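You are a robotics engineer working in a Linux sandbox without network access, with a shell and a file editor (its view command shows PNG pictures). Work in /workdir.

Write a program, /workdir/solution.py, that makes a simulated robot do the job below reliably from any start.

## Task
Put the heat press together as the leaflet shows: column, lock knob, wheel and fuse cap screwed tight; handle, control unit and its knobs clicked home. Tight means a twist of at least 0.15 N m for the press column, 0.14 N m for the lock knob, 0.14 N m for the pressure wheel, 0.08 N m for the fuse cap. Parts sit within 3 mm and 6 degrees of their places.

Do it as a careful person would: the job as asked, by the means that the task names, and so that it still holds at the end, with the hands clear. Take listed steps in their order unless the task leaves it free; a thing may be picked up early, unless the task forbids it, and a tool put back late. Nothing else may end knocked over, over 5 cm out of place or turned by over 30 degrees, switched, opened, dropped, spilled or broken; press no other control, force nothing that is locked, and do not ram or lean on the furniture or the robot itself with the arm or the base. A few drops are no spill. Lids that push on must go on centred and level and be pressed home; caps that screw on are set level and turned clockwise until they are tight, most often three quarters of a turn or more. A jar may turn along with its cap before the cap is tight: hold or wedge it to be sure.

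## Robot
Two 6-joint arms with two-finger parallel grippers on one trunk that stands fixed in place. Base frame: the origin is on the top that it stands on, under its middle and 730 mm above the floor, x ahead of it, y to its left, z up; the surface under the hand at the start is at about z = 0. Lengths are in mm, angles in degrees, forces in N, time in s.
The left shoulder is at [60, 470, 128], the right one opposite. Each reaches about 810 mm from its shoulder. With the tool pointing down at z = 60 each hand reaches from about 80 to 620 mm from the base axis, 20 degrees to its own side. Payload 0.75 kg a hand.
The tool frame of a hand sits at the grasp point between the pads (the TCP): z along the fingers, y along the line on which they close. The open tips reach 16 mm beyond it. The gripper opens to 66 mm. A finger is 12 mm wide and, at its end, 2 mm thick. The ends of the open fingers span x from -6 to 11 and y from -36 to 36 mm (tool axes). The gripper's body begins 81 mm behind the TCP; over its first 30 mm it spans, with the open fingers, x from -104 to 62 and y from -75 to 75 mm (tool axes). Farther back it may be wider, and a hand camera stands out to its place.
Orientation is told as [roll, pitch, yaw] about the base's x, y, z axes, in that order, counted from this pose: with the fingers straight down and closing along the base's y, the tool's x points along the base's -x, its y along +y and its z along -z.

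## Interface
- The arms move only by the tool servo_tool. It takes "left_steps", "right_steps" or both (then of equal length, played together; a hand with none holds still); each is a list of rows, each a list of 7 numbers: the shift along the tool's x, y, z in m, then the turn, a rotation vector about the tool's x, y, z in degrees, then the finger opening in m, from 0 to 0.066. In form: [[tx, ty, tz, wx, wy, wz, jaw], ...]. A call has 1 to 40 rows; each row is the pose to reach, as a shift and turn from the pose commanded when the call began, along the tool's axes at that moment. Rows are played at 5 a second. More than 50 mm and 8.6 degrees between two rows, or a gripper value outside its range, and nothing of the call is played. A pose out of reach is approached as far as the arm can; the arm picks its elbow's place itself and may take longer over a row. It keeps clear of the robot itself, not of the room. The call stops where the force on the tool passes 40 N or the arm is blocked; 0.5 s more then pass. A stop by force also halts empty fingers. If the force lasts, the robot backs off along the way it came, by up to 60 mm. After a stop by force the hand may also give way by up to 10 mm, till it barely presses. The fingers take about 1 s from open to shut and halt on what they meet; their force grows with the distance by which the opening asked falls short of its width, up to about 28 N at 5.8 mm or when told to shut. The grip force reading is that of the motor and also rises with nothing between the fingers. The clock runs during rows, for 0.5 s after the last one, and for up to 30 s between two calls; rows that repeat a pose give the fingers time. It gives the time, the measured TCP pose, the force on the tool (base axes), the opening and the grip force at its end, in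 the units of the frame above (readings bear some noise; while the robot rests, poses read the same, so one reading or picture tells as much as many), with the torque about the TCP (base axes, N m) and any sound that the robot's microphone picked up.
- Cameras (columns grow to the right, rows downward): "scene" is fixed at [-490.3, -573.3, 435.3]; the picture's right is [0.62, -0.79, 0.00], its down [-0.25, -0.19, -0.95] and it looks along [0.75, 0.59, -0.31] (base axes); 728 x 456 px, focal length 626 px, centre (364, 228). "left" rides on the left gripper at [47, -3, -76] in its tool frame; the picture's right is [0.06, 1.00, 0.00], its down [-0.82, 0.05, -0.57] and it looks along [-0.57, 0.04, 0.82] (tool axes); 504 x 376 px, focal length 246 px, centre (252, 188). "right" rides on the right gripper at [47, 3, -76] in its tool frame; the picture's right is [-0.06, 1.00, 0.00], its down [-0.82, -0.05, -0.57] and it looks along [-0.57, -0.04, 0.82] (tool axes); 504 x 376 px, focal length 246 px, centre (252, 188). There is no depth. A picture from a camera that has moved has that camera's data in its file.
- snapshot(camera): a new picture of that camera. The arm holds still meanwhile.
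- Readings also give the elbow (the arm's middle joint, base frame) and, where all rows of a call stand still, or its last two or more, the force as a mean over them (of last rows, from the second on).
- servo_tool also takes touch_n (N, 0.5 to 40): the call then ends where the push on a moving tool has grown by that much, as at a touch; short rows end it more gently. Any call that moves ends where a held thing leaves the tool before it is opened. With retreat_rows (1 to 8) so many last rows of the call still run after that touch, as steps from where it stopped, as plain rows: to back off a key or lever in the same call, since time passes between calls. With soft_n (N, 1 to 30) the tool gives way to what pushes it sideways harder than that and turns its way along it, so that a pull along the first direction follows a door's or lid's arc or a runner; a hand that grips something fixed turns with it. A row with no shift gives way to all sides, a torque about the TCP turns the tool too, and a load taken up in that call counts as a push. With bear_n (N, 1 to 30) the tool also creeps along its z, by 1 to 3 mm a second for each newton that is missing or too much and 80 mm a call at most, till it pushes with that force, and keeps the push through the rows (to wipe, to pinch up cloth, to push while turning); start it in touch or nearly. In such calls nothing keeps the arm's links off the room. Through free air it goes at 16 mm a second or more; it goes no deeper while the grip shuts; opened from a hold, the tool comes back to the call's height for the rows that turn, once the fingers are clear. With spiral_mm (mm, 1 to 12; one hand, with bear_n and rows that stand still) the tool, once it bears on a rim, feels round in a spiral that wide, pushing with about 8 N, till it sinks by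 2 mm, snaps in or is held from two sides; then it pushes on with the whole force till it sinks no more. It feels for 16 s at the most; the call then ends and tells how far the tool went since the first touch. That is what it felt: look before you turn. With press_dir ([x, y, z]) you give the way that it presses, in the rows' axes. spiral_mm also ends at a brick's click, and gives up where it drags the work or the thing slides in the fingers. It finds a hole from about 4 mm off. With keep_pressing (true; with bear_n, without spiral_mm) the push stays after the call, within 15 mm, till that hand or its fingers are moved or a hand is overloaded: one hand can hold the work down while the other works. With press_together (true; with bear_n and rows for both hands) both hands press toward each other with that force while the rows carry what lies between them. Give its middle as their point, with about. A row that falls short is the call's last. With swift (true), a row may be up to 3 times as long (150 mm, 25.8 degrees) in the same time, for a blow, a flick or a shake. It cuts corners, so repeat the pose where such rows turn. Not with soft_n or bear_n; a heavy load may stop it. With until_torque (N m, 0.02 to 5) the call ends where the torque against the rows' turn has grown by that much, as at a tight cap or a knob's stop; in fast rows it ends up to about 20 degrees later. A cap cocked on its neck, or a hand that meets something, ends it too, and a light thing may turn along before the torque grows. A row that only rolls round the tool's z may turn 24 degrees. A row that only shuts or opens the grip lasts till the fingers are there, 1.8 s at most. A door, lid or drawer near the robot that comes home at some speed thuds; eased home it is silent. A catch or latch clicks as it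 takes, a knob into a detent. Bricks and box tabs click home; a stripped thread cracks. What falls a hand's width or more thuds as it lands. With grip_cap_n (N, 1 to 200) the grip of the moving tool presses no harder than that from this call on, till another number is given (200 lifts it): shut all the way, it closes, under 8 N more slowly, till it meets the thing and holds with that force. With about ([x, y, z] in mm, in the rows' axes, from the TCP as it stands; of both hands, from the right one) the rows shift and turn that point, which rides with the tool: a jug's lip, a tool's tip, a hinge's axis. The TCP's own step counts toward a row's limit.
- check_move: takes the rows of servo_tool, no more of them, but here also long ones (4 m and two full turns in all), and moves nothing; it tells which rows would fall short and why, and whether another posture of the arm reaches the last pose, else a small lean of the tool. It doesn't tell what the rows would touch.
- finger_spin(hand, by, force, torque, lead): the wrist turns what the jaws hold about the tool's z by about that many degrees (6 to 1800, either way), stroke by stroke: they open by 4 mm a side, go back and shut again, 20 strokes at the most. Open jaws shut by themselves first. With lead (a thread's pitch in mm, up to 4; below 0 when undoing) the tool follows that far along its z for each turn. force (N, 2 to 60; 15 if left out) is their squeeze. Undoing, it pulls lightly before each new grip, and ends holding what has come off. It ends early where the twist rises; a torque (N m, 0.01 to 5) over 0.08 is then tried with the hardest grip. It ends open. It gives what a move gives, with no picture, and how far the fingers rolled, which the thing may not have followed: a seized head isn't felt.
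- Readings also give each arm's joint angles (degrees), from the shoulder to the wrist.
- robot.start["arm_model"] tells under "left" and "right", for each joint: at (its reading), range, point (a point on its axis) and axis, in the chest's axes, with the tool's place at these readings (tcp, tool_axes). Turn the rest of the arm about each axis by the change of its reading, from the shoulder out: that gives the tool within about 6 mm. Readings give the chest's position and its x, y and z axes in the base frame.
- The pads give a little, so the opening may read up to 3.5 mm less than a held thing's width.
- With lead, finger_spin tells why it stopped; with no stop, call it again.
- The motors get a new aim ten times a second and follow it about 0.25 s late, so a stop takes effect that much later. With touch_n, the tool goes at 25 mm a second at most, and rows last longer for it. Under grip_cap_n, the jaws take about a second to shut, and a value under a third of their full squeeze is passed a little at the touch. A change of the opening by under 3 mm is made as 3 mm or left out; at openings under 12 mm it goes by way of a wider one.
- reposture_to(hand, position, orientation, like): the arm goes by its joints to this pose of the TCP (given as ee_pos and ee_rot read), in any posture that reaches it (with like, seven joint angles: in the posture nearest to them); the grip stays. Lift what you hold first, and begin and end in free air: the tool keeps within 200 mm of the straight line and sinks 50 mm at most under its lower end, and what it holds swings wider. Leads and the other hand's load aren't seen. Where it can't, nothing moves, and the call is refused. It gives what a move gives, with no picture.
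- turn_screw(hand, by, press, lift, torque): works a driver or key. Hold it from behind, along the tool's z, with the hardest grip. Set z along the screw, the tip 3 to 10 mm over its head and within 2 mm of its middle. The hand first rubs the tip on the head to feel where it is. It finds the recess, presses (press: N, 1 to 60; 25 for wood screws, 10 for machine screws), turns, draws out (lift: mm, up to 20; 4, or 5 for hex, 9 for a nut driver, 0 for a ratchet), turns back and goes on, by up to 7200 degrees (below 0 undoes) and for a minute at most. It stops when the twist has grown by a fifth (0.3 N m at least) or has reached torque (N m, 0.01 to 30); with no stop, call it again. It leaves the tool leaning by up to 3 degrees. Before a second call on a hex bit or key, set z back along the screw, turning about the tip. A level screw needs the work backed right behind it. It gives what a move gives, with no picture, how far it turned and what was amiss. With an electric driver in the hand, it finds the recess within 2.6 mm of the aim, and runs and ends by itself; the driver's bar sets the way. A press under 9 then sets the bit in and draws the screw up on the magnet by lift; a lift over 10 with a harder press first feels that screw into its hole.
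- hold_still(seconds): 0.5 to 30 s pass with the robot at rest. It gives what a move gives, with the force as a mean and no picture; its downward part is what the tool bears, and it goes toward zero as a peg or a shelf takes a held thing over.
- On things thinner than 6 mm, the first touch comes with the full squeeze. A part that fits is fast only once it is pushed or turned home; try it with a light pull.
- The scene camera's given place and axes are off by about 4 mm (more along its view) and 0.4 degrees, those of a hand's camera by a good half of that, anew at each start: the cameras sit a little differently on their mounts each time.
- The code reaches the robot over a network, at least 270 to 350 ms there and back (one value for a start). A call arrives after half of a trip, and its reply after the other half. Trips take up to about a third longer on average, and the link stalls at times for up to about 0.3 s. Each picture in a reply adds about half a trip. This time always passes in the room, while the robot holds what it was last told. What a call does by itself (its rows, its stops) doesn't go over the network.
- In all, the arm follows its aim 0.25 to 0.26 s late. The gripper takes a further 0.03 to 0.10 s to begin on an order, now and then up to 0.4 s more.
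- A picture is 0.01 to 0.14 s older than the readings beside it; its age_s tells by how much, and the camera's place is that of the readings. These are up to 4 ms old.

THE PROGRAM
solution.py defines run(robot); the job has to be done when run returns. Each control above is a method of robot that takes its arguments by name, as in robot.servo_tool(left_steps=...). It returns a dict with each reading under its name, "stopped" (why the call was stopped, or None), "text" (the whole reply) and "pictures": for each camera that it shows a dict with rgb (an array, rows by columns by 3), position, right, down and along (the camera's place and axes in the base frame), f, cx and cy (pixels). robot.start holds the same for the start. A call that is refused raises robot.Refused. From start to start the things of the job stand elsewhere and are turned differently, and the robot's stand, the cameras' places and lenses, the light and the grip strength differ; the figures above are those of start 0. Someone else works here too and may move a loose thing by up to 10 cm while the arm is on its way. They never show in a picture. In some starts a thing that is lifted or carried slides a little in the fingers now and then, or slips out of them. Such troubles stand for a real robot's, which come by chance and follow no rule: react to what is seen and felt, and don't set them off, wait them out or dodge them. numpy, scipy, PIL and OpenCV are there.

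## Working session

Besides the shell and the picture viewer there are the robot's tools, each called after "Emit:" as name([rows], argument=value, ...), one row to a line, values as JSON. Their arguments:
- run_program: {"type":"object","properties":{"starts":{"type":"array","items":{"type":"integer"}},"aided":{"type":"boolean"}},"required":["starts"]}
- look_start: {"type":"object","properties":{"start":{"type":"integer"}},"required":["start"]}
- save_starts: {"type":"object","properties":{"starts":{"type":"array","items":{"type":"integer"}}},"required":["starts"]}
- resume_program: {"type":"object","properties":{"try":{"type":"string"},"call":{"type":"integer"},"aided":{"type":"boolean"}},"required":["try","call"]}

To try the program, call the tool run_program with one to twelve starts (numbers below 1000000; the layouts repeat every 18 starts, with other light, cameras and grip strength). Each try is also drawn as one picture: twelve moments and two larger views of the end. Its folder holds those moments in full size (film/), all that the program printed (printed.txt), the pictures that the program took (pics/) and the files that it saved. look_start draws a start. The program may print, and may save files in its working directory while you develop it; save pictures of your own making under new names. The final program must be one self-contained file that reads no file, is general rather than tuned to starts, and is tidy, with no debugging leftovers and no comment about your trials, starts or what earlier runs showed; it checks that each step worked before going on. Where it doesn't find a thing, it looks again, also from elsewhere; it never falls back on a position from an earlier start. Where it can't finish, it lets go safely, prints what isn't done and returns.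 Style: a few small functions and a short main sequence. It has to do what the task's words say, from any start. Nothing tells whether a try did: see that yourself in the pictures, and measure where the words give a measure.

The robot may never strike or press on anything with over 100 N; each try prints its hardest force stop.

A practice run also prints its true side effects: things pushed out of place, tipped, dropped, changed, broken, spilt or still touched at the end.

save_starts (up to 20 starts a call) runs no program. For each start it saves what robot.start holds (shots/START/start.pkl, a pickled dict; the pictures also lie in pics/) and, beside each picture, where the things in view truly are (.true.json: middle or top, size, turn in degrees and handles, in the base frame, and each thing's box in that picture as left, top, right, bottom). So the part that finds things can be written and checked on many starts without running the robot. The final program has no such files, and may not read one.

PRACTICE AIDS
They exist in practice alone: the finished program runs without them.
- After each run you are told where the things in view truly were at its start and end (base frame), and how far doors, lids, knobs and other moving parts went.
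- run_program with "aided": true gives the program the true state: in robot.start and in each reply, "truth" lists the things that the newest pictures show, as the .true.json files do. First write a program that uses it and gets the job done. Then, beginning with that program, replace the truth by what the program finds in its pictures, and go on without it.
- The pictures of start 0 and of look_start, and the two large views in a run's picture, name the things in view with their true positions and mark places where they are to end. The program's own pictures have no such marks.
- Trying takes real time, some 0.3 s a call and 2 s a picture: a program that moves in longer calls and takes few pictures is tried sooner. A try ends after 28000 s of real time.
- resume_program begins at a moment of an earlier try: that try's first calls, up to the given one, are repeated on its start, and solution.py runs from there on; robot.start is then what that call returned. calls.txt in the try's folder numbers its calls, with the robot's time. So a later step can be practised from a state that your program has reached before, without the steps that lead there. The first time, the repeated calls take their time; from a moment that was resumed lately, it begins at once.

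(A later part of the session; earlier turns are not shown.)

```bash
cd /workdir && cat src/d_* src/e_*
```

```text
# ---------------------------------------------------------------- fitting outlines to pictures

def channel_sum(values):
    return values[..., 0] + values[..., 1] + values[..., 2]


def tint(rgb):
    """Log brightness and two hues, which shade hardly changes."""
    rgb = np.asarray(rgb, np.float32)
    total = np.maximum(channel_sum(rgb), 0) + 40
    return np.stack([.35 * np.log(total), 2 * (rgb[..., 0] - rgb[..., 1]) / total,
                     2 * (rgb[..., 2] - rgb[..., 1]) / total], -1)


TINTS = tint(list(COLOURS.values()))


def white_balanced(rgb):
    """The picture with its greys made neutral and about as bright as the table."""
    pixels = rgb[::3, ::3].reshape(-1, 3).astype(float)
    low, high = pixels.min(1), pixels.max(1)
    greys = pixels[(low > 70) & (high < 250) & (low > .68 * high)]
    if len(greys) < 50:
        return rgb.astype(np.float32)
    cast = np.median(greys / greys.mean(1, keepdims=True), 0)
    return (rgb / cast / np.clip(np.percentile(greys, 60) / 195, .75, 1.2)).astype(np.float32)


class View:
    """A hand camera's picture with the posture in which it was taken."""

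    def __init__(self, hand, picture):
        self.hand, self.q, self.opening = hand, hand.q, hand.width
        self.image = white_balanced(picture["rgb"])
        self.focal, self.centre = picture["f"], np.array([picture["cx"], picture["cy"]]) - .5
        self.hidden = self.finger_mask()

    @property
    def tool(self):
        return self.hand.frames(self.q)[-1]

    @property
    def camera(self):
        return self.tool @ self.hand.mount

    def pixels(self, points):
        return self.centre + self.focal * points[..., :2] / np.maximum(points[..., 2:], 1)

    def rays(self, pixels):
        return unit(np.c_[(pixels - self.centre) / self.focal, np.ones(len(pixels))])

    def shows(self, pixels):
        size = np.array(self.hidden.shape[::-1])
        u, v = np.clip(pixels.round(), 0, size - 1).astype(int).T
        return (pixels > 3).all(1) & (pixels < size - 4).all(1) & (self.hidden[v, u] == 0)

    def finger_mask(self):
        blade = [(-.3, 0, 14.3), (9.7, 0, 14.3), (9.7, 1.5, 14.3), (20.5, 26, -40),
                 (-26, 7, -58), (-26, 60, -58), (20, 40, -55)]
        knuckle = [(19, 12, -29), (21, 17, -33), (22, 30, -33), (22, 50, -35), (10, 8, -55),
                   (20, 50, -55)]
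        mask = np.zeros(self.image.shape[:2], np.uint8)
        for corners, side in product((blade, knuckle), (1, -1)):
            corners = np.add(corners, (0, self.opening / 2, 0)) * (1, side, 1)
            outline = self.pixels(apply(inverse(self.hand.mount), corners))
            cv2.fillConvexPoly(mask, cv2.convexHull(outline.round().astype(np.int32)), 1)
        return cv2.dilate(mask, np.ones((7, 7), np.uint8))


def cast_rays(scene, rays):
    """Distance and colour of what each ray meets first; the scene is in the camera's frame."""
    depth, colour = np.full(len(rays), np.inf), np.zeros(len(rays), int)
    for shape, frame in scene:
        eye, along = inverse(frame)[:3, 3], rays @ frame[:3, :3]
        for solid in shape:
            offset = solid.centre - eye
            near = np.flatnonzero(offset @ offset - (along @ offset) ** 2 < solid.radius ** 2)
            slope = along[near] @ solid.normals.T + 1e-12
            cut = (solid.offsets - solid.normals @ eye) / slope
            entry = np.where(slope < 0, cut, -np.inf).max(1)
            hit = (entry < np.where(slope > 0, cut, np.inf).min(1)) & (entry > 0) \
                & (entry < depth[near])
            depth[near[hit]], colour[near[hit]] = entry[hit], list(COLOURS).index(solid.colour)
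    return depth, colour


@dataclass
class Outline:
    """Points on a shape's visible edges, their normals in the picture and the step in tint there."""
    points: np.ndarray
    pixels: np.ndarray
    normals: np.ndarray
    steps: np.ndarray
    border: np.ndarray


def visible_outline(view, shape, frame, others, gap=3):
    edges = np.vstack([solid.edges for solid in shape])
    to_eye = inverse(frame)[:3, 3] - (edges[:, :3] + edges[:, 3:6]) / 2
    first, second = ((edges[:, k:k + 3] * to_eye).sum(1) > 0 for k in (6, 9))
    drawn = (first != second) | (first & second & (edges[:, 12] > 0))
    span = edges[:, 3:6] - edges[:, :3]
    length = norm(np.cross(span, to_eye), axis=1) / (to_eye ** 2).sum(1) * view.focal / gap * drawn
    ends = np.cumsum(length)
    marks = np.arange(.5, ends[-1])
    edge = np.searchsorted(ends, marks)
    points = edges[edge, 3:6] - ((ends[edge] - marks) / length[edge])[:, None] * span[edge]
    seen = apply(frame, points)
    keep = (seen[:, 2] > 15) & view.shows(view.pixels(seen))
    points, seen, edge = points[keep], seen[keep], edge[keep]
    pixels = view.pixels(seen)
    normals = unit(view.pixels(apply(frame, points + 1e-3 * span[edge])) - pixels)[:, ::-1] * (1, -1)
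    rays = view.rays(np.vstack([pixels, pixels - .7 * normals, pixels + .7 * normals]))
    depth, colour = (a.reshape(3, -1) for a in cast_rays([(shape, frame), *others], rays))
    keep = depth[0] > norm(seen, axis=1) - .6
    return Outline(points[keep], pixels[keep], normals[keep],
                   np.nan_to_num(TINTS[colour[2]] - TINTS[colour[1]])[keep], (colour[1] != colour[2])[keep])


def edge_scores(outline, change):
    """From 0 to 1, how well changes of tint (points x places x 3) match the outline's edges."""
    size = norm(outline.steps, axis=1)[:, None]
    coloured = (change * outline.steps[:, None]).sum(2) / (size ** 2 + 1e-6)
    plain = np.where(outline.border, .7, .35)[:, None] * np.tanh(norm(change, axis=2) / .08)
    return np.where(size > .15, np.tanh(2.5 * np.maximum(coloured, 0)), plain)


def sample(image, pixels):
    return cv2.remap(image, pixels.astype(np.float32), None, cv2.INTER_LINEAR,
                     borderMode=cv2.BORDER_REPLICATE)


def best_slide(view, outline, reach):
    """The shift in the picture that lays the outline best on the edges there."""
    stride = max(reach / 16, 1)
    steps = np.arange(-reach, reach + .1, stride)
    slides = np.stack(np.meshgrid(steps, steps), -1).reshape(-1, 2)
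    tints = tint(cv2.GaussianBlur(view.image, (0, 0), .7))
    places, across = outline.pixels[:, None] + slides, outline.normals[:, None] * (.7 + .6 * stride)
    scores = edge_scores(outline, sample(tints, places + across) - sample(tints, places - across))
    scores = np.where(sample(view.hidden, places) > 0, .2, scores).mean(0)
    return slides[np.argmax(scores * (1 - .15 * (slides ** 2).sum(1) / reach ** 2))]


def nearest_edges(view, outline, reach):
    """For each outline point the best edge across it: its distance in pixels and its score."""
    steps = np.arange(-reach - 1.5, reach + 1.6, .5)
    places = outline.pixels[:, None] + outline.normals[:, None] * steps[:, None]
    along = outline.normals[:, None, ::-1] * (1, -1)
    profile = sum(sample(view.image, places + k * along) for k in (-1, 0, 1)) / 3
    profile = cv2.GaussianBlur(profile, (5, 1), 1)
    contrast, tints = norm(profile[:, 4:] - profile[:, :-4], axis=2), tint(profile)
    before, here, after = contrast[:, :-2], contrast[:, 1:-1], contrast[:, 2:]
    scores = edge_scores(outline, tints[:, 6:] - tints[:, :-6])
    scores *= (here >= before) & (here > after) & (sample(view.hidden, places)[:, 3:-3] == 0)
    peaks = steps[3:-3] + .25 * (before - after) / np.minimum(before - 2 * here + after, -1e-6)
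    best = np.arange(len(scores)), np.argmax(scores * np.exp(-.4 * (steps[3:-3] / reach) ** 2), 1)
    return np.clip(peaks[best], -reach - 1, reach + 1), scores[best]


def pixel_jacobian(view, frame, points, directions):
    """How far the points move in the picture along the directions with a twist of the frame."""
    seen = apply(frame, points)
    slope = np.c_[directions, -(directions * seen[:, :2]).sum(1) / seen[:, 2]]
    slope = (slope * view.focal / seen[:, 2:]) @ frame[:3, :3]
    return np.c_[slope, np.cross(points, slope) * RAD]


@dataclass
class Fit:
    """A fitted pose, what the picture tells about its twist, and the share of edges found."""
    pose: np.ndarray
    information: np.ndarray
    quality: float = 0.
    count: int = 0

    @property
    def good(self):
        return self.quality > .5 and self.quality * self.count > 8


def snap_to_edges(view, shape, guess, covariance, others, reaches):
    """Moves a shape from the guess, as far as the covariance allows, onto edges ever nearer."""
    to_camera = inverse(view.camera)
    others = [(other, to_camera @ frame) for other, frame in others]
    start, prior, twist = to_camera @ guess, np.linalg.inv(covariance), np.zeros(6)
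    for reach in reaches:
        frame = start @ from_twist(twist)
        outline = visible_outline(view, shape, frame, others)
        if len(outline.points) < 8:
            return Fit(guess, np.zeros((6, 6)))
        jacobian = pixel_jacobian(view, frame, outline.points, outline.normals)
        doubt = 1.5 + 2.5 * np.sqrt(((jacobian @ covariance) * jacobian).sum(1).mean())
        if reach is None:
            slide = best_slide(view, outline, min(doubt, 45))
            gaps, scores, reach = outline.normals @ slide, np.ones(len(jacobian)), 100
        else:
            reach = min(reach, np.ceil(doubt))
            gaps, scores = nearest_edges(view, outline, reach)
        step = np.zeros(6)
        for scale in np.maximum(reach * np.array([.6, .4, .25, .2]), .45):
            weights = scores ** 2 / (1 + ((gaps - jacobian @ step) / scale) ** 2) / min(scale, 1) / 2
            information = jacobian.T @ (jacobian * weights[:, None])
            step = np.linalg.solve(information + prior, jacobian.T @ (weights * gaps) - prior @ twist)
        twist = to_twist(from_twist(twist) @ from_twist(step))
    found = ((np.abs(gaps - jacobian @ step) < 1) & (scores > .25))[outline.border]
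    surprise = max(twist @ prior @ twist - 6, 0) / 150
    return Fit(guess @ from_twist(twist), information, found.sum() / (len(found) + 1) - surprise, len(found))


def fit(view, shape, guess, covariance, others=()):
    """Fits a shape by a wide search and, unless that is convincing, also by a narrow one."""
    wide = snap_to_edges(view, shape, guess, covariance, others, (None, 8, 5, 3, 2, 1.5))
    if wide.quality > .85 or not wide.count:
        return wide
    narrow = snap_to_edges(view, shape, guess, covariance, others, (3, 2, 2, 1.5))
    return max(wide, narrow, key=lambda each: each.quality)


# ---------------------------------------------------------------- the hands

PAD_POINT = np.array([4., 0., 9.])      # where the fingers hold a part, in the tool's frame
FINGERTIP = np.array([6., 0., 15.])
# An arm's errors: six joint offsets, then the twists of its shoulder and of its camera's mount.
ERROR_SIGMAS = np.array([.6, .6, .6, 3, 2, 3, 4, 4, 3, .6, .6, .3, 1.8, 1.8, 3.2, .2, .2, .2])
DRIFT_SIGMAS = np.r_[np.zeros(6), .4, .4, .15, np.zeros(9)]     # from one posture to the next
# By how much friction keeps each joint behind its command.
JOINT_LAG = np.array([.15, .4, .2, .2, .26, .25])
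LAG_BY_SAG = np.array([0, .5, .5, .3, .1, 0])
JOINT_GIVE = np.array([1.33, .216, .252, 2.7, 1.55, 5.5])       # degrees for a N m


class Trouble(Exception):
    """A step did not go as planned."""


def picture_pose(picture):
    u, _, v = np.linalg.svd(np.column_stack([picture[k] for k in ("right", "down", "along")]))
    return pose(picture["position"], u @ v)


class Hand:
    """One arm, steered by its joints. Poses that it takes and gives are true ones, not readings."""

    def __init__(self, robot, side):
        self.robot, self.side, self.jaw, self.command = robot, side, 66., None
        self.errors, self.clicks, self.shunned = np.zeros(18), 0, []
        self.other = self.load = self.grasp = self.source = None
        self.given_mount = inverse(read_pose(robot.start, side)) \
            @ picture_pose(robot.start["pictures"][side])
        self.read(robot.start)

    @property
    def mount(self):
        return self.given_mount @ from_twist(self.errors[12:])

    @property
    def footing(self):
        return pose(SHOULDER[self.side]) @ from_twist(self.errors[6:12]) @ pose(-SHOULDER[self.side])

    @property
    def tool(self):
        return self.frames(self.q)[-1]

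    @property
    def clicked(self):
        return self.clicks > 0

    def grips(self, part, grasp):
        return -4 < self.width - part.span(grasp) < 1.5

    def frames(self, q):
        return self.footing @ joint_frames(self.side, q + self.errors[:6])

    def posture(self, tool):
        return joint_angles(self.side, inverse(self.footing) @ tool) - self.errors[:6]

    def error_jacobian(self, q, frame):
        """The twist of a frame that rides on the camera, for a unit of each of the arm's errors."""
        frames, sign, zero = self.frames(q), SIGN[self.side], np.zeros((3, 3))
        camera = frames[-1] @ self.mount
        joints = [sign * frames[k, :3, 2] if k in (0, 3, 5) else frames[k, :3, 1] for k in range(6)]
        axes = np.vstack([joints, zero, np.eye(3), zero, camera[:3, :3].T])
        pivots = np.vstack([frames[:6, :3, 3], [frames[0, :3, 3]] * 6, [camera[:3, 3]] * 6])
        slides = np.vstack([zero, zero, np.eye(3), zero, camera[:3, :3].T, zero])
        slides += np.cross(axes, frame[:3, 3] - pivots) * RAD
        return np.c_[slides @ frame[:3, :3], axes @ frame[:3, :3]].T

    def read(self, reply):
        self.q = joint_angles(self.side, read_pose(reply, self.side))
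        self.width, self.angles = reply[self.side + "_width"], list(reply[self.side + "_joint angles"])
        self.force = np.array(reply[self.side + "_wrist_force"])
        self.torque = np.array(reply[self.side + "_torque"])
        self.listen(reply)

    def listen(self, reply):
        sounds = reply["text"].partition("heard:")[2].partition("\n")[0]
        self.clicks += sounds.count("snap") - sounds.count("pop")

    def call(self, control, **arguments):
        try:
            reply = control(**arguments)
        except self.robot.Refused as refusal:
            raise Trouble(f"a move of the {self.side} hand was refused") from refusal
        self.read(reply)
        return reply

    def look(self):
        reply = self.robot.snapshot(camera=self.side)
        self.listen(reply)
        return View(self, reply["pictures"][self.side])

    def levers(self, q, point):
        """How far a point of the tool moves for a degree of each joint."""
        frame = pose(apply(self.frames(q)[-1], point))
        return self.error_jacobian(q, frame)[:3, :6].T

    def give(self, q, point):
        """How far the joints give under a newton that pulls a point of the tool down."""
        return -JOINT_GIVE * self.levers(q, point)[:, 2] / RAD / 1000

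    def aim(self, q, motion):
        """The command under which the joints come to rest at q, moving in the given directions."""
        upper, fore = np.sin((q[1] + UPPER_ARM_BEND) * RAD), np.sin((q[1] + q[2]) * RAD)
        sag = np.array([0, 1.1 * upper + .65 * fore, .42 * fore, 0, 0, 0])
        if self.load:
            sag += self.load.weight * self.give(q, PAD_POINT)
        return q - sag + (JOINT_LAG + LAG_BY_SAG * np.abs(sag)) * np.sign(motion)

    def take_command(self):
        """Makes the commanded pose known by commanding the present one anew."""
        command = self.aim(self.q, 0)
        tool = joint_frames(self.side, command)[-1]
        angles = Rotation.from_matrix((tool @ TOOL_DOWN)[:3, :3]).as_euler("xyz", degrees=True)
        self.call(self.robot.reposture_to, hand=self.side, position=tool[:3, 3].tolist(),
                  orientation=angles.tolist(), like=self.angles)
        self.command = command

    def steps(self, rows, jaw):
        """Joint commands as the robot takes them: as steps of the tool from the last command."""
        back = inverse(joint_frames(self.side, self.command)[-1])
        twists = [to_twist(back @ joint_frames(self.side, q)[-1]) for q in rows]
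        for before, twist in zip(twists, twists[1:]):       # a turn counts on beyond half a circle
            twist[3:] -= 360 * unit(twist[3:]) * (norm(twist[3:] - before[3:]) > 180)
        return {self.side + "_steps": [np.r_[t[:3] / 1000, t[3:], jaw / 1000].tolist() for t in twists]}

    def allows(self, tools, jaw):
        """Whether the robot would let the hand go to these poses, near as they are to its own body."""
        if self.command is None:
            self.take_command()
        rows = [self.posture(tool) for tool in tools]
        rows = self.between(self.command, rows[0], 150) + rows[1:]
        return "fall short" not in self.robot.check_move(**self.steps(rows, jaw))["text"]

    def play(self, commands, **options):
        """Plays joint commands, split into rows that are short enough. Tells why it stopped."""
        if self.command is None:
            self.take_command()
        rows = [self.command]
        for command in commands:
            rows += self.between(rows[-1], command, 48) or [command]
        for first in range(1, len(rows), 40):
            batch = rows[first:first + 40]
            reply = self.call(self.robot.servo_tool, **self.steps(batch, self.jaw), **options)
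            if reply["stopped"] or "out of reach" in reply["text"]:
                self.other.command = None       # a stop resets the commands of both arms
                self.take_command()
                return reply["stopped"] or "out of reach"
            self.command = batch[-1]
        played(self, rows)  #D
        return None

    def follow(self, postures, rest=3, bear=0.):
        """Moves through the postures, taking up each joint's friction and bearing down by some N."""
        path = np.array([self.q, *postures])
        motions = np.diff(path, axis=0) * (np.ptp(path, axis=0) > .03)
        commands = [self.aim(q, motion) + bear * self.give(q, PAD_POINT)
                    for q, motion in zip(path, [motions[0], *motions])]
        return self.play(commands + commands[-1:] * rest)

    def line(self, tool, pace=10.):
        """Moves the tool in a straight line, by pace mm a row."""
        start = self.tool
        twist = to_twist(inverse(start) @ tool)
        count = int(max(norm(twist[:3]) / pace, norm(twist[3:]) / 7)) + 1
        return self.follow([self.posture(start @ from_twist(twist * k / count))
                            for k in range(1, count + 1)])

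    def between(self, start, goal, pace=42.):
        """Postures a row apart that turn all joints evenly from the start to the goal."""
        frames = [joint_frames(self.side, q)[-1] for q in np.linspace(start, goal, 5)]
        steps = 4 * np.array([to_twist(inverse(a) @ b) for a, b in zip(frames, frames[1:])])
        degrees = pace / (2.2 if np.array_equal(start[:5], goal[:5]) else 5.8)
        count = max(norm(steps[:, :3], axis=1).max() / pace, norm(steps[:, 3:], axis=1).max() / degrees)
        return list(np.linspace(start, goal, int(np.ceil(count - 1e-6)) + 1)[1:])

    def lowered(self, q, depth):
        """The posture in which the shoulder alone has taken the tool down by so much."""
        return q - np.eye(6)[1] * depth / self.levers(q, PAD_POINT)[1, 2]

    def dip(self, depth):
        """Lowers the tool by the shoulder alone, with 10 N at most; the other joints stay as they are."""
        goal, most = self.lowered(self.q, depth), 10 * self.give(self.q, PAD_POINT)[1]
        self.follow(np.linspace(self.q, goal, 3 + int(abs(depth) / 2))[1:], rest=2)
        for _ in range(3):
            short = (goal - self.q)[1] * np.sign(depth)
            more = min(short, most - (self.command - self.aim(self.q, depth))[1] * np.sign(depth))
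            if more > .12:
                self.play([self.command + np.eye(6)[1] * more * np.sign(depth)] * 3)

    def settle(self, target, point, tolerance):
        """Nudges the wrist till a dip would bring a point of the tool down on the target."""
        for _ in range(8):
            levers = self.levers(self.q, point)
            slant = (np.eye(3) - np.outer(UP, levers[1] / levers[1, 2]))[:, :2]
            levers, miss = levers @ slant, (apply(self.tool, point) - target) @ slant
            settling(miss, _, tolerance)  #D
            if norm(miss) < tolerance:
                return
            if norm(miss) > 3:
                self.line(shift(*-miss) @ self.tool)
                continue
            eager = levers * np.array([.002, 0, .002, 1, 1, 0])[:, None]
            motion = eager @ np.linalg.solve(levers.T @ eager + .01 * np.eye(2), -miss)
            motion *= np.abs(motion) * norm(levers, axis=1) > .15
            goal = self.q + motion
            if self.play([self.aim(goal, motion)] * 4 + [self.aim(goal, 0)]):
                return

    def hover(self, tool, height, point, tolerance):
        """Goes to where a dip by about the height will bring the tool to this pose."""
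        with suppress(Trouble):     # the commanded pose drifts a little from call to call
            self.take_command()
        above = self.frames(self.lowered(self.posture(tool), -height))[-1]
        miss = apply(above, point) - apply(self.tool, point)
        if max(norm(miss[:2]) / 3, abs(miss[2]) / 3, norm(rotation_vector(inverse(above) @ self.tool))) > 1:
            self.line(above, pace=5)
        if (sunk := (above - self.tool)[2, 3]) > 3:
            self.dip(-sunk)
        self.settle(apply(tool, point), point, tolerance)

    def seek(self):
        """Feels round in a spiral, bearing down lightly, and follows the load into any hole that it finds."""
        self.take_command()
        self.play([self.command] * 10, bear_n=2, spiral_mm=5, press_dir=(-self.tool[2, :3]).tolist())
        self.take_command()

    def push(self, point, bottom, most):
        """Presses a point of the tool straight down, as hard as it takes, till it snaps or is at the bottom."""
        start, force = self.tool, -4 * UP
        miss = apply(start, point) - bottom
        while miss[2] > 0 and -force[2] <= most and not self.clicked:
            q = self.posture(pose(bottom + miss[2] * UP - apply(start, point)) @ start)
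            levers = self.levers(q, point)
            give = JOINT_GIVE[:, None] * levers / RAD / 1000
            goal = self.aim(q, -give[:, 2].round(3)) + give @ force
            if self.play([*np.linspace(self.command, goal, 4)[1:], goal, goal]):
                break
            before, miss = miss[2], apply(self.tool, point) - bottom
            P("   push", force, self.force, miss)  #D
            aside = .92 * force[:2] - .6 * np.linalg.solve((levers.T @ give)[:2, :2], miss[:2])
            limit = 4 - .6 * force[2] * norm(start[:2, 2])      # a leaning wrist gives way sideways
            force = np.r_[np.clip(aside, -limit, limit), force[2] - 3 * (before - miss[2] < .7)]
        self.play(np.linspace(self.command, self.aim(self.q, 0), 5)[1:])

    def set_jaw(self, opening, **options):
        self.jaw = float(np.clip(opening, 0, 66))
        self.play([self.aim(self.q, 0)] * 5, **options)
```

```bash
cd /workdir && cat src/f_* src/g_*
```

```text
# ---------------------------------------------------------------- where things are

SIGHT_SIGMAS = (.25, .25, .4, .2, .2, .15)


class Scene:
    """The parts' poses and the arms' errors, kept together in one Kalman filter."""

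    def __init__(self, robot):
        self.hands = left, right = [Hand(robot, side) for side in SIGN]
        left.other, right.other = right, left
        self.poses, self.fixtures, self.fitted = {}, [(ROOM, np.eye(4))], [BASE]
        self.in_stand, self.fast = {part for part in PARTS if part.stand}, set()
        self.slots = {hand: 18 * k + np.arange(18) for k, hand in enumerate(self.hands)}
        self.slots.update({part: 36 + 6 * k + np.arange(6) for k, part in enumerate(PARTS)})
        self.covariance = np.diag(np.r_[ERROR_SIGMAS, ERROR_SIGMAS, np.zeros(6 * len(PARTS))] ** 2)

    def shape(self, part):
        return part.shape + list(part.stand) * (part in self.in_stand)

    def placed(self, but=None):
        return self.fixtures + [(self.shape(part), frame)
                                for part, frame in self.poses.items() if part is not but]

    def loosen(self, thing, covariance):
        self.covariance[np.ix_(self.slots[thing], self.slots[thing])] += covariance

    def put(self, part, frame, sigmas):
        """Takes a part to be at a pose, whatever was known of it before."""
        self.poses[part] = frame
        self.covariance[self.slots[part]] = self.covariance[:, self.slots[part]] = 0
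        self.loosen(part, spread(sigmas, frame))

    def shake(self, parts, pivot, sigmas):
        """Allows for the parts having slid and turned about the pivot as one."""
        effect = np.zeros((len(self.covariance), 3))
        for part in parts:
            frame = self.poses[part]
            moves = np.vstack([np.eye(6)[:2], np.r_[np.cross(UP, frame[:3, 3] - pivot) * RAD, UP]])
            effect[self.slots[part]] = (moves @ np.kron(np.eye(2), frame[:3, :3])).T * sigmas
        self.covariance += effect @ effect.T

    def disturb(self):
        """After a touch the press may have slid on the table, and its arm swung on the column."""
        self.shake(self.fitted, self.poses[BASE][:3, 3], (1.5, 1.5, .7))
        if ARM in self.fitted:
            swinging = [part for part in (HEAD, SPRING, ARM, WHEEL, ROD, GRIP) if part in self.fitted]
            self.shake(swinging, self.poses[COLUMN][:3, 3], (.2, .2, 3))
            self.shake([HEAD], self.poses[HEAD][:3, 3], (.3, .3, 3))
        elif HEAD in self.fitted:
            self.shake([HEAD], self.poses[HEAD][:3, 3], (1.5, 1.5, 1))

    def seat(self, part):
        """Where a part belongs, going by where the parts that carry it are now."""
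        frame = self.poses[part.carrier] @ part.seat
        place, along = frame[:3, 3], frame[:3, 0]
        if part is ARM:
            column, post = (apply(self.poses[each], each.top - 15 * UP)[:2] for each in (COLUMN, HEAD))
            along = unit(column - post)
            place = np.r_[column - ARM_HOLE[0] * along, place[2]]
        return pose(place) @ turn(z=heading(along))

    def miss(self, part):
        """The twist from a part's seat to where it is."""
        frame = inverse(self.seat(part)) @ self.poses[part]
        spin = turn(z=-heading(frame[:3, 0])) if part.turns > 4 else \
            max(part.spins, key=lambda spin: np.trace(frame @ spin))
        return to_twist(frame @ spin)

    def correct(self, jacobian, doubt, guess, result):
        """Spreads what a fit found over all that is estimated."""
        gain = np.linalg.solve(doubt, jacobian @ self.covariance).T
        step = gain @ to_twist(inverse(guess) @ result.pose)
        left = np.linalg.inv(np.linalg.inv(doubt) + result.information)
        self.covariance -= gain @ (doubt - left) @ gain.T
        self.covariance = (self.covariance + self.covariance.T) / 2
        for hand in self.hands:
            hand.errors = hand.errors + step[self.slots[hand]]
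        for part, frame in self.poses.items():
            self.poses[part] = frame @ from_twist(step[self.slots[part]])

    def sight_fingers(self, view):
        """Fixes the camera's place on the gripper from where the picture shows the fingertips."""
        hand, tool = view.hand, view.tool
        view.hidden[:] = 1
        view.hidden[90:215, 100:-100] = 0
        jacobian = np.zeros((6, len(self.covariance)))
        jacobian[:, self.slots[hand][12:]] = -hand.error_jacobian(view.q, tool)[:, 12:]
        doubt = jacobian @ self.covariance @ jacobian.T + spread((.3, .3, .4, .2, .2, .2))
        fingers = [finger(side, view.opening) for side in (1, -1)]
        result = max((fit(view, fingers, pose(depth * view.camera[:3, 2]) @ tool, doubt) for depth in range(-8, 9, 4)),
                     key=lambda each: each.quality)
        if result.quality > .8:
            self.correct(jacobian, doubt, tool, result)
        view.hidden = view.finger_mask()

    def sight(self, view, part, learn=True):
        """Looks for a part near where it should be and, if it is there, learns from that."""
        hand, guess = view.hand, self.poses[part]
        jacobian = np.zeros((6, len(self.covariance)))
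        jacobian[:, self.slots[part]] = np.eye(6)
        jacobian[:, self.slots[hand]] = -hand.error_jacobian(view.q, guess)
        eye = (inverse(guess) @ view.camera)[:3, 3]
        depth = np.r_[eye * norm(eye) * .6 / (view.focal * part.size[0]), 0, 0, 0]
        doubt = jacobian @ self.covariance @ jacobian.T + spread(SIGHT_SIGMAS) + np.outer(depth, depth)
        others = self.placed(but=part)
        if hand.load:
            others.append((hand.load.shape, view.tool @ hand.grasp))
        result = fit(view, self.shape(part), guess, doubt, others)
        if result.good and learn:
            self.correct(jacobian, doubt, guess, result)
        if learn: seen(self, view, part, guess, result)  #D
        return result


# ---------------------------------------------------------------- keeping clear

BLOCKED = 1000.
GRAZING = 150.
# What it costs to come within so many cells of a thing and so many mm below its top.
MARGINS, DEPTHS, MARGIN_COSTS = (0, 0, 1, 3, 7), np.c_[[13, 0, 0, 0, 0]], np.array([BLOCKED, GRAZING, 30, 5, 1.5])
OWN_SPACE = [(at[:2], 118, 155) for at in SHOULDER.values()] + [(np.zeros(2), 85, 900)]
PARKED = {side: shift(300, at[1], 260) @ TOOL_DOWN for side, at in SHOULDER.items()}


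class Relief:
    """How high things stand on each cell of 2 mm, and within a few margins round it."""

    def __init__(self, scene, but=None):
        self.heights = np.zeros((900, 550), np.float32)
        hulls = [apply(frame, solid.corners) for shape, frame in scene.placed(but) for solid in shape]
        for hull in sorted(hulls, key=lambda hull: hull[:, 2].max()):
            outline, top = cv2.convexHull(self.cells(hull)), hull[:, 2].max()
            cv2.fillConvexPoly(self.heights, outline, top)
            if top > 80 and cv2.contourArea(outline) < 25:      # a spike could slip between points
                cv2.polylines(self.heights, [outline], True, top, 3)
        self.layers = np.array([
            cv2.dilate(self.heights, cv2.getStructuringElement(cv2.MORPH_ELLIPSE, (2 * k + 1,) * 2))
            for k in MARGINS])

    @staticmethod
    def cells(points):
        return np.clip((points[:, :2] + (200, 900)) / 2, 0, (549, 899)).round().astype(np.int32)

    def under(self, points):
        x, y = self.cells(points).T
        return self.heights[y, x]

    def cost(self, points):
        """Nothing for points in the open, BLOCKED and more if any is deep in a thing."""
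        x, y = self.cells(points).T
        inside = (self.layers[:, y, x] > points[:, 2] + DEPTHS).sum(1)
        return MARGIN_COSTS @ ((inside > 0) + inside / 20)


def lattice(*axes):
    return np.array(list(product(*axes)), float)


GRIPPER_BODY = np.vstack([
    lattice(np.linspace(-32, 32, 7), np.linspace(-78, 78, 16), (-76, -95, -112)),
    lattice(np.linspace(-110, -40, 8), np.linspace(-28, 28, 6), (-74, -100, -140)),
    lattice(np.linspace(36, 70, 4), np.linspace(-22, 22, 5), (-62, -85, -105)),
    lattice(np.linspace(-38, 38, 5), np.linspace(-38, 38, 5), range(-130, -231, -20))])
FOREARM_BODY = lattice((-28, 28), np.linspace(-28, 28, 4), range(0, 281, 20))
ELBOW_BODY = lattice([-130], (-45, 45), [310])


@cache
def hand_points(*openings):
    """Points all over the hand, in the tool's frame, with the fingers at each of the openings."""
    x, y, z, opening = lattice(np.linspace(0, 1, 5), (0, .5, 1), (0, .08, .17, .3, .45, .6, .8, 1), openings).T
    blade = np.c_[-3 - 23 * z + x * (14 + 38 * z), opening / 2 + 7 * z + y * (2 + 28 * z), 15 - 78 * z]
    return np.vstack([blade, blade * (1, -1, 1), GRIPPER_BODY])


def arm_points(hand, q, points):
    """Where points of the hand, and the links behind it, are in a posture."""
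    frames = hand.frames(q)
    return np.vstack([apply(frames[-1], points), apply(frames[2], FOREARM_BODY), apply(frames[1], ELBOW_BODY)])


def crowding(points, margin=0):
    """How far points reach into the space that the robot may keep free round its feet and its mast."""
    return max(((radius + margin - norm(points[:, :2] - at, axis=1)) * (points[:, 2] < height)).max(initial=0)
               for at, radius, height in OWN_SPACE)


def raised(hand, q, height):
    """The posture with the hand so much higher, and drawn in if the arm is too short for that."""
    frames = joint_frames(hand.side, q)
    wrist = frames[4, :3, 3] - SHOULDER[hand.side]
    top = min(wrist[2] + height, max(wrist[2], 520))
    share = min(np.sqrt(max(585, norm(wrist)) ** 2 - top ** 2) / norm(wrist[:2]), 1)
    return np.clip(joint_angles(hand.side, pose(np.r_[share * wrist[:2], top] - wrist) @ frames[-1]), *JOINT_RANGE)


def swing(scene, hand, tool):
    """Swings the hand to a pose, raised and turned into the open on the way as far as things call for."""
    relief, goal, points = Relief(scene), hand.posture(tool), hand_points(max(hand.width, hand.jaw))
    if hand.load:
        points = np.vstack([points, apply(hand.grasp, hand.load.cloud)])

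    def risk(start, end):
        swept = [arm_points(hand, q, points) for q in hand.between(start, end, 15)]
        return sum(relief.cost(each) + .05 * relief.cost(each - 15 * UP) + crowding(each) for each in swept)

    def ways_out(q):
        for height in (0, 30, 70, 120, 190, 280):
            top = raised(hand, q, height)
            turned = np.r_[np.clip(top[0], 10, 60), top[1:]]
            yield (cost := risk(q, top) + height / 50), [q, top]
            if turned[0] != top[0]:
                yield cost + risk(top, turned) + 2, [q, top, turned]
            if cost > GRAZING and height > 30:
                low, aslant = raised(hand, q, 30), (top + turned) / 2
                yield risk(q, low) + risk(low, aslant) + height / 50, [q, low, aslant]

    routes = [(up + down, out, back) for (up, out), (down, back) in product(ways_out(hand.q), ways_out(goal))]
    least = np.inf
    for cost, out, back in sorted(routes, key=lambda route: route[0]):
        if cost < least and cost + (crossing := risk(out[-1], back[-1])) < least:
            least, danger, stops = cost + crossing, crossing, out + back[::-1]
    if least > 100: P("   travel risk", least, danger)  #D
    if danger > BLOCKED or not within_range(goal):
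        hand.shunned += [hand.q, goal]
        raise Trouble(f"the {hand.side} hand has no free way")
    scene.loosen(hand, np.diag(DRIFT_SIGMAS ** 2))
    if hand.follow([q for leg in zip(stops, stops[1:]) for q in hand.between(*leg)] or [goal]):
        hand.shunned.append(goal)
        raise Trouble(f"the {hand.side} hand was stopped on its way")


def park(scene, hand):
    if norm((hand.tool - PARKED[hand.side])[:3, 3]) > 50:
        swing(scene, hand, PARKED[hand.side])


def travel(scene, hand, tool):
    """Takes one hand to a pose, once the other is out of its way."""
    park(scene, hand.other)
    swing(scene, hand, tool)


# ---------------------------------------------------------------- choosing grasps and views

DETOUR_COST = 70.
SIGHT_LINE = rotation((0, -17, 0))[:, 2]


@dataclass(order=True)
class Plan:
    """A hand, a part's pose in its tool frame, and the part's poses where it is taken and left."""
    cost: float
    hand: Hand = field(compare=False)
    grasp: np.ndarray = field(compare=False)
    source: np.ndarray = field(compare=False)
    goal: np.ndarray = field(compare=False, default=None)
    checks: tuple = field(compare=False, default=())        # what the robot has yet to agree to


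def best_of(plans):
    """The cheapest plan that the robot agrees to."""
    usable = sorted(plan for plan in plans if plan.cost < BLOCKED)
    return next((plan for plan in usable if all(check() for check in plan.checks)), Plan(np.inf, None, None, None))


def grasps(part, leans):
    """A part's poses in the frame of a tool that leans from its axis, each with what speaks against it."""
    sides = (0, 90) if part is HEAD else (0, 180) if part.turns == 1 else (0,)
    offsets = (0, -25, 25) if part.long and part is not HEAD else (0,)
    middle = 25 * (part is ARM)     # held far from the column, the arm tips and jams on it
    return [(inverse(shift(middle + offset, 0, part.hold + 2 * abs(np.sin(lean * RAD))) @ turn(z=side)
                     @ turn(y=-lean) @ TOOL_DOWN @ pose(-PAD_POINT)), 6 * abs(offset))
            for offset, side, lean in product(offsets, sides, leans)]


def headroom(part, frame):
    """How far the hand must rise from its grip to be clear of a part."""
    return apply(frame, part.corners)[:, 2].max() - apply(frame, part.hold * UP)[2] + 25


def stance_cost(hand, relief, tool, points, rise):
    """How awkward it is for the hand to come down to a pose from so far above it."""
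    if tool[2, 2] > .1 or abs(tool[2, 1]) > .45 or not comfortable(low := hand.posture(tool)):
        return np.inf
    high = hand.posture(shift(z=rise) @ tool)
    if not comfortable(high) or np.abs(high - low).max() > 60:
        return np.inf
    body = np.vstack([arm_points(hand, low, points), arm_points(hand, high, points[:0])])
    by_mast = low[0] > 70 and relief.cost(arm_points(hand, raised(hand, low, 180), points)) > GRAZING
    setbacks = by_mast + sum(np.abs(high - q).max() < 25 for q in hand.shunned)
    return (relief.cost(body) + crowding(body) / 3 + angle_between(tool[:3, 2], -UP) / 2 + 50 * setbacks
            + 100 * abs(tool[2, 1]) + abs(low[3]) / 8 + abs(low[5]) / 30 + max(55 - high[2], 0) / 2)


def stances(scene, relief, part, frame, rise=0, cants=(0,)):
    """For each hand and grasp, the best few ways round to handle a part at this pose."""
    rise = max(rise, headroom(part, frame))
    spins = [spin @ shift(z=part.hold) @ turn(x=cant) @ shift(z=-part.hold) for spin in part.spins for cant in cants]
    endwise = [(pose(PAD_POINT) @ turn(x=x) @ pose(-part.top / 2), 60) for x in (90, -90) if part.size.max() < 50]

    def allowed(hand, tool, opening):
        nearest = min((at - tool[:2, 3] for at, _, _ in OWN_SPACE), key=norm)
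        tools = [shift(*5 * unit(nearest), z) @ tool for z in (rise, rise / 2, -3)]
        return not crowding(apply(tool, hand_points(66)), 15) or hand.allows(tools, opening)

    def stance(hand, grasp, drawback, spun):
        tool, opening = spun @ inverse(grasp), part.opening(grasp)
        cost = stance_cost(hand, relief, tool, hand_points(opening, part.span(grasp) + 4), rise) + drawback
        return Plan(cost, hand, grasp, spun, checks=(cache(partial(allowed, hand, tool, opening)),))

    return [sorted(stance(hand, *each, frame @ spin) for spin in spins)[:4]
            for hand in scene.hands for each in grasps(part, range(-130, 131, 10)) + endwise]


def link(takes, leaves, care):
    """The best move between two poses, from their stances; care weighs the second one."""
    return best_of(Plan(take.cost + care * leave.cost, take.hand, take.grasp, take.source, leave.source,
                        take.checks + leave.checks)
                   for ways in zip(takes, leaves) for take, leave in product(*ways))


def attitudes(part):
    """The ways in which a part may rest on a level surface, upright first."""
    sides = [turn(y=90)] if part.turns > 4 else [turn(x=90), turn(x=-90)][:3 - part.turns]
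    lying = [side @ pose(-part.top / 2) for side in sides]
    return [np.eye(4)] + [shift(z=-apply(each, part.corners)[:, 2].min()) @ each for each in lying]


def resting_places(relief, part, frame):
    """Free level places for a part, upright or lying as it does, that are nearest to both arms."""
    spots = sorted(lattice(range(100, 480, 15), range(-270, 271, 15), [0]),
                   key=lambda spot: max(norm(spot - at) for at in SHOULDER.values()) + max(170 - norm(spot), 0))
    rests = [(np.eye(4), yaw) for yaw in range(0, 360 // part.turns, 30)]
    if frame[2, 2] < .5:
        lying = max(attitudes(part), key=lambda attitude: attitude[2, :3] @ frame[2, :3])
        rests += [(lying, yaw) for yaw in range(0, 360, 60)]
    for attitude, yaw in rests:
        reaches, taken = np.ptp(apply(attitude, part.corners), axis=0)[:2] / 2 + 12, []
        footprint = lattice(*(np.linspace(-reach, reach, int(reach)) for reach in reaches), [0])
        for spot in spots:
            if len(taken) < 4 and all(norm(spot - other) > 70 for other in taken):
                ground = relief.under(apply(pose(spot) @ turn(z=yaw), footprint))
                if np.ptp(ground) < 1 and ground[0] < 15:
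                    taken.append(spot)
                    yield pose(spot + ground[0] * UP) @ turn(z=yaw) @ attitude


def plan_move(scene, part):
    """The next move of a part, and whether that ends at its seat rather than at a change of grip."""
    relief = Relief(scene, but=part)
    takes = stances(scene, relief, part, scene.poses[part], cants=(0, -7, 7) if part is PLATEN else (0,))
    fits = stances(scene, relief, part, shift(z=part.rest) @ scene.seat(part), part.entry - part.rest + 18)
    best = direct = link(takes, fits, 2)
    if direct.cost > DETOUR_COST + 40:
        for place in resting_places(relief, part, scene.poses[part]):
            rests = stances(scene, relief, part, place)
            detour = link(takes, rests, 1)
            detour.cost += link(rests, fits, 2).cost + DETOUR_COST
            best = min(best, detour)
    if best.cost > BLOCKED:
        raise Trouble(f"neither hand can take the {part.name} to its place")
    return best, best is direct


def plan_strokes(scene, part):
    """The hand, grasp and run of headings that allow the longest clockwise stroke on a part."""
    plans, relief, axis = [], Relief(scene, but=part), pose(scene.seat(part)[:3, 3])
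    for hand, (grasp, _) in product(scene.hands, grasps(part, range(0, 50, 10))):
        points = hand_points(part.opening(grasp))
        headings = heading(axis[:3, 3] - SHOULDER[hand.side]) + np.arange(161, -162, -7)
        for free, run in groupby(headings, lambda angle: GRAZING > stance_cost(
                hand, relief, axis @ turn(z=angle) @ inverse(grasp), points, headroom(part, axis))):
            run = list(run)
            plans.append((free * len(run) / (20 + angle_between(grasp[:3, 2], -UP)), hand, grasp, run))
    merit, *plan = max(plans, key=lambda plan: plan[0])
    if not merit:
        raise Trouble(f"neither hand can turn the {part.name}")
    return plan


def plan_press(scene, part):
    """The hand and the pose in which its closed fingertips stand best on top of a part."""
    relief, points = Relief(scene, but=part), hand_points(0)
    spot = (20, 18 * (CAP in scene.fitted), 47) if part is UNIT else part.top
    top = pose(apply(scene.seat(part), spot))
    tools = [top @ turn(z=angle) @ turn(y=-lean) @ TOOL_DOWN @ pose(-FINGERTIP)
             for angle, lean in product(range(0, 360, 15), range(0, 60, 10))]
    plan = min(Plan(stance_cost(hand, relief, tool, points, part.rest + 25), hand, None, tool)
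               for hand, tool in product(scene.hands, tools))
    if plan.cost > BLOCKED:
        raise Trouble(f"neither hand can press the {part.name}")
    return plan.hand, plan.source


def facing(hand, target, distance, lean, spin, roll=0):
    """The tool's pose in which its camera has the target in view, in front of the fingers."""
    return (pose(target) @ turn(z=heading(target - SHOULDER[hand.side])) @ turn(y=-lean) @ turn(x=roll)
            @ turn(z=spin) @ TOOL_DOWN @ pose(-hand.mount[:3, 3] - distance * SIGHT_LINE))


def viewpoints(scene, target, distance):
    """Stances from which a hand's camera sees the target from different sides, the handiest first."""
    plans, relief, points = [], Relief(scene), hand_points(66)
    for hand, lean, spin, roll in product(scene.hands, (-40, -20, 0, 20, 40, 55), range(-150, 151, 30), (0, 20)):
        tool = facing(hand, target, distance, lean, spin, roll * SIGN[hand.side])
        sunk = apply(tool, points) - 15 * UP
        cost = stance_cost(hand, relief, tool, points, 0) + relief.cost(sunk) + 10 * crowding(sunk) + roll
        plans.append(Plan(cost + np.abs(hand.posture(tool) - hand.q).sum() / 12, hand, None, tool))
    used = []
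    for plan in sorted(plans):
        along = plan.source[:3, :3] @ SIGHT_LINE
        if plan.cost < GRAZING + 30 and all(angle_between(along, other) > 20 for other in used):
            used.append(along)
            yield plan.hand, plan.source
```

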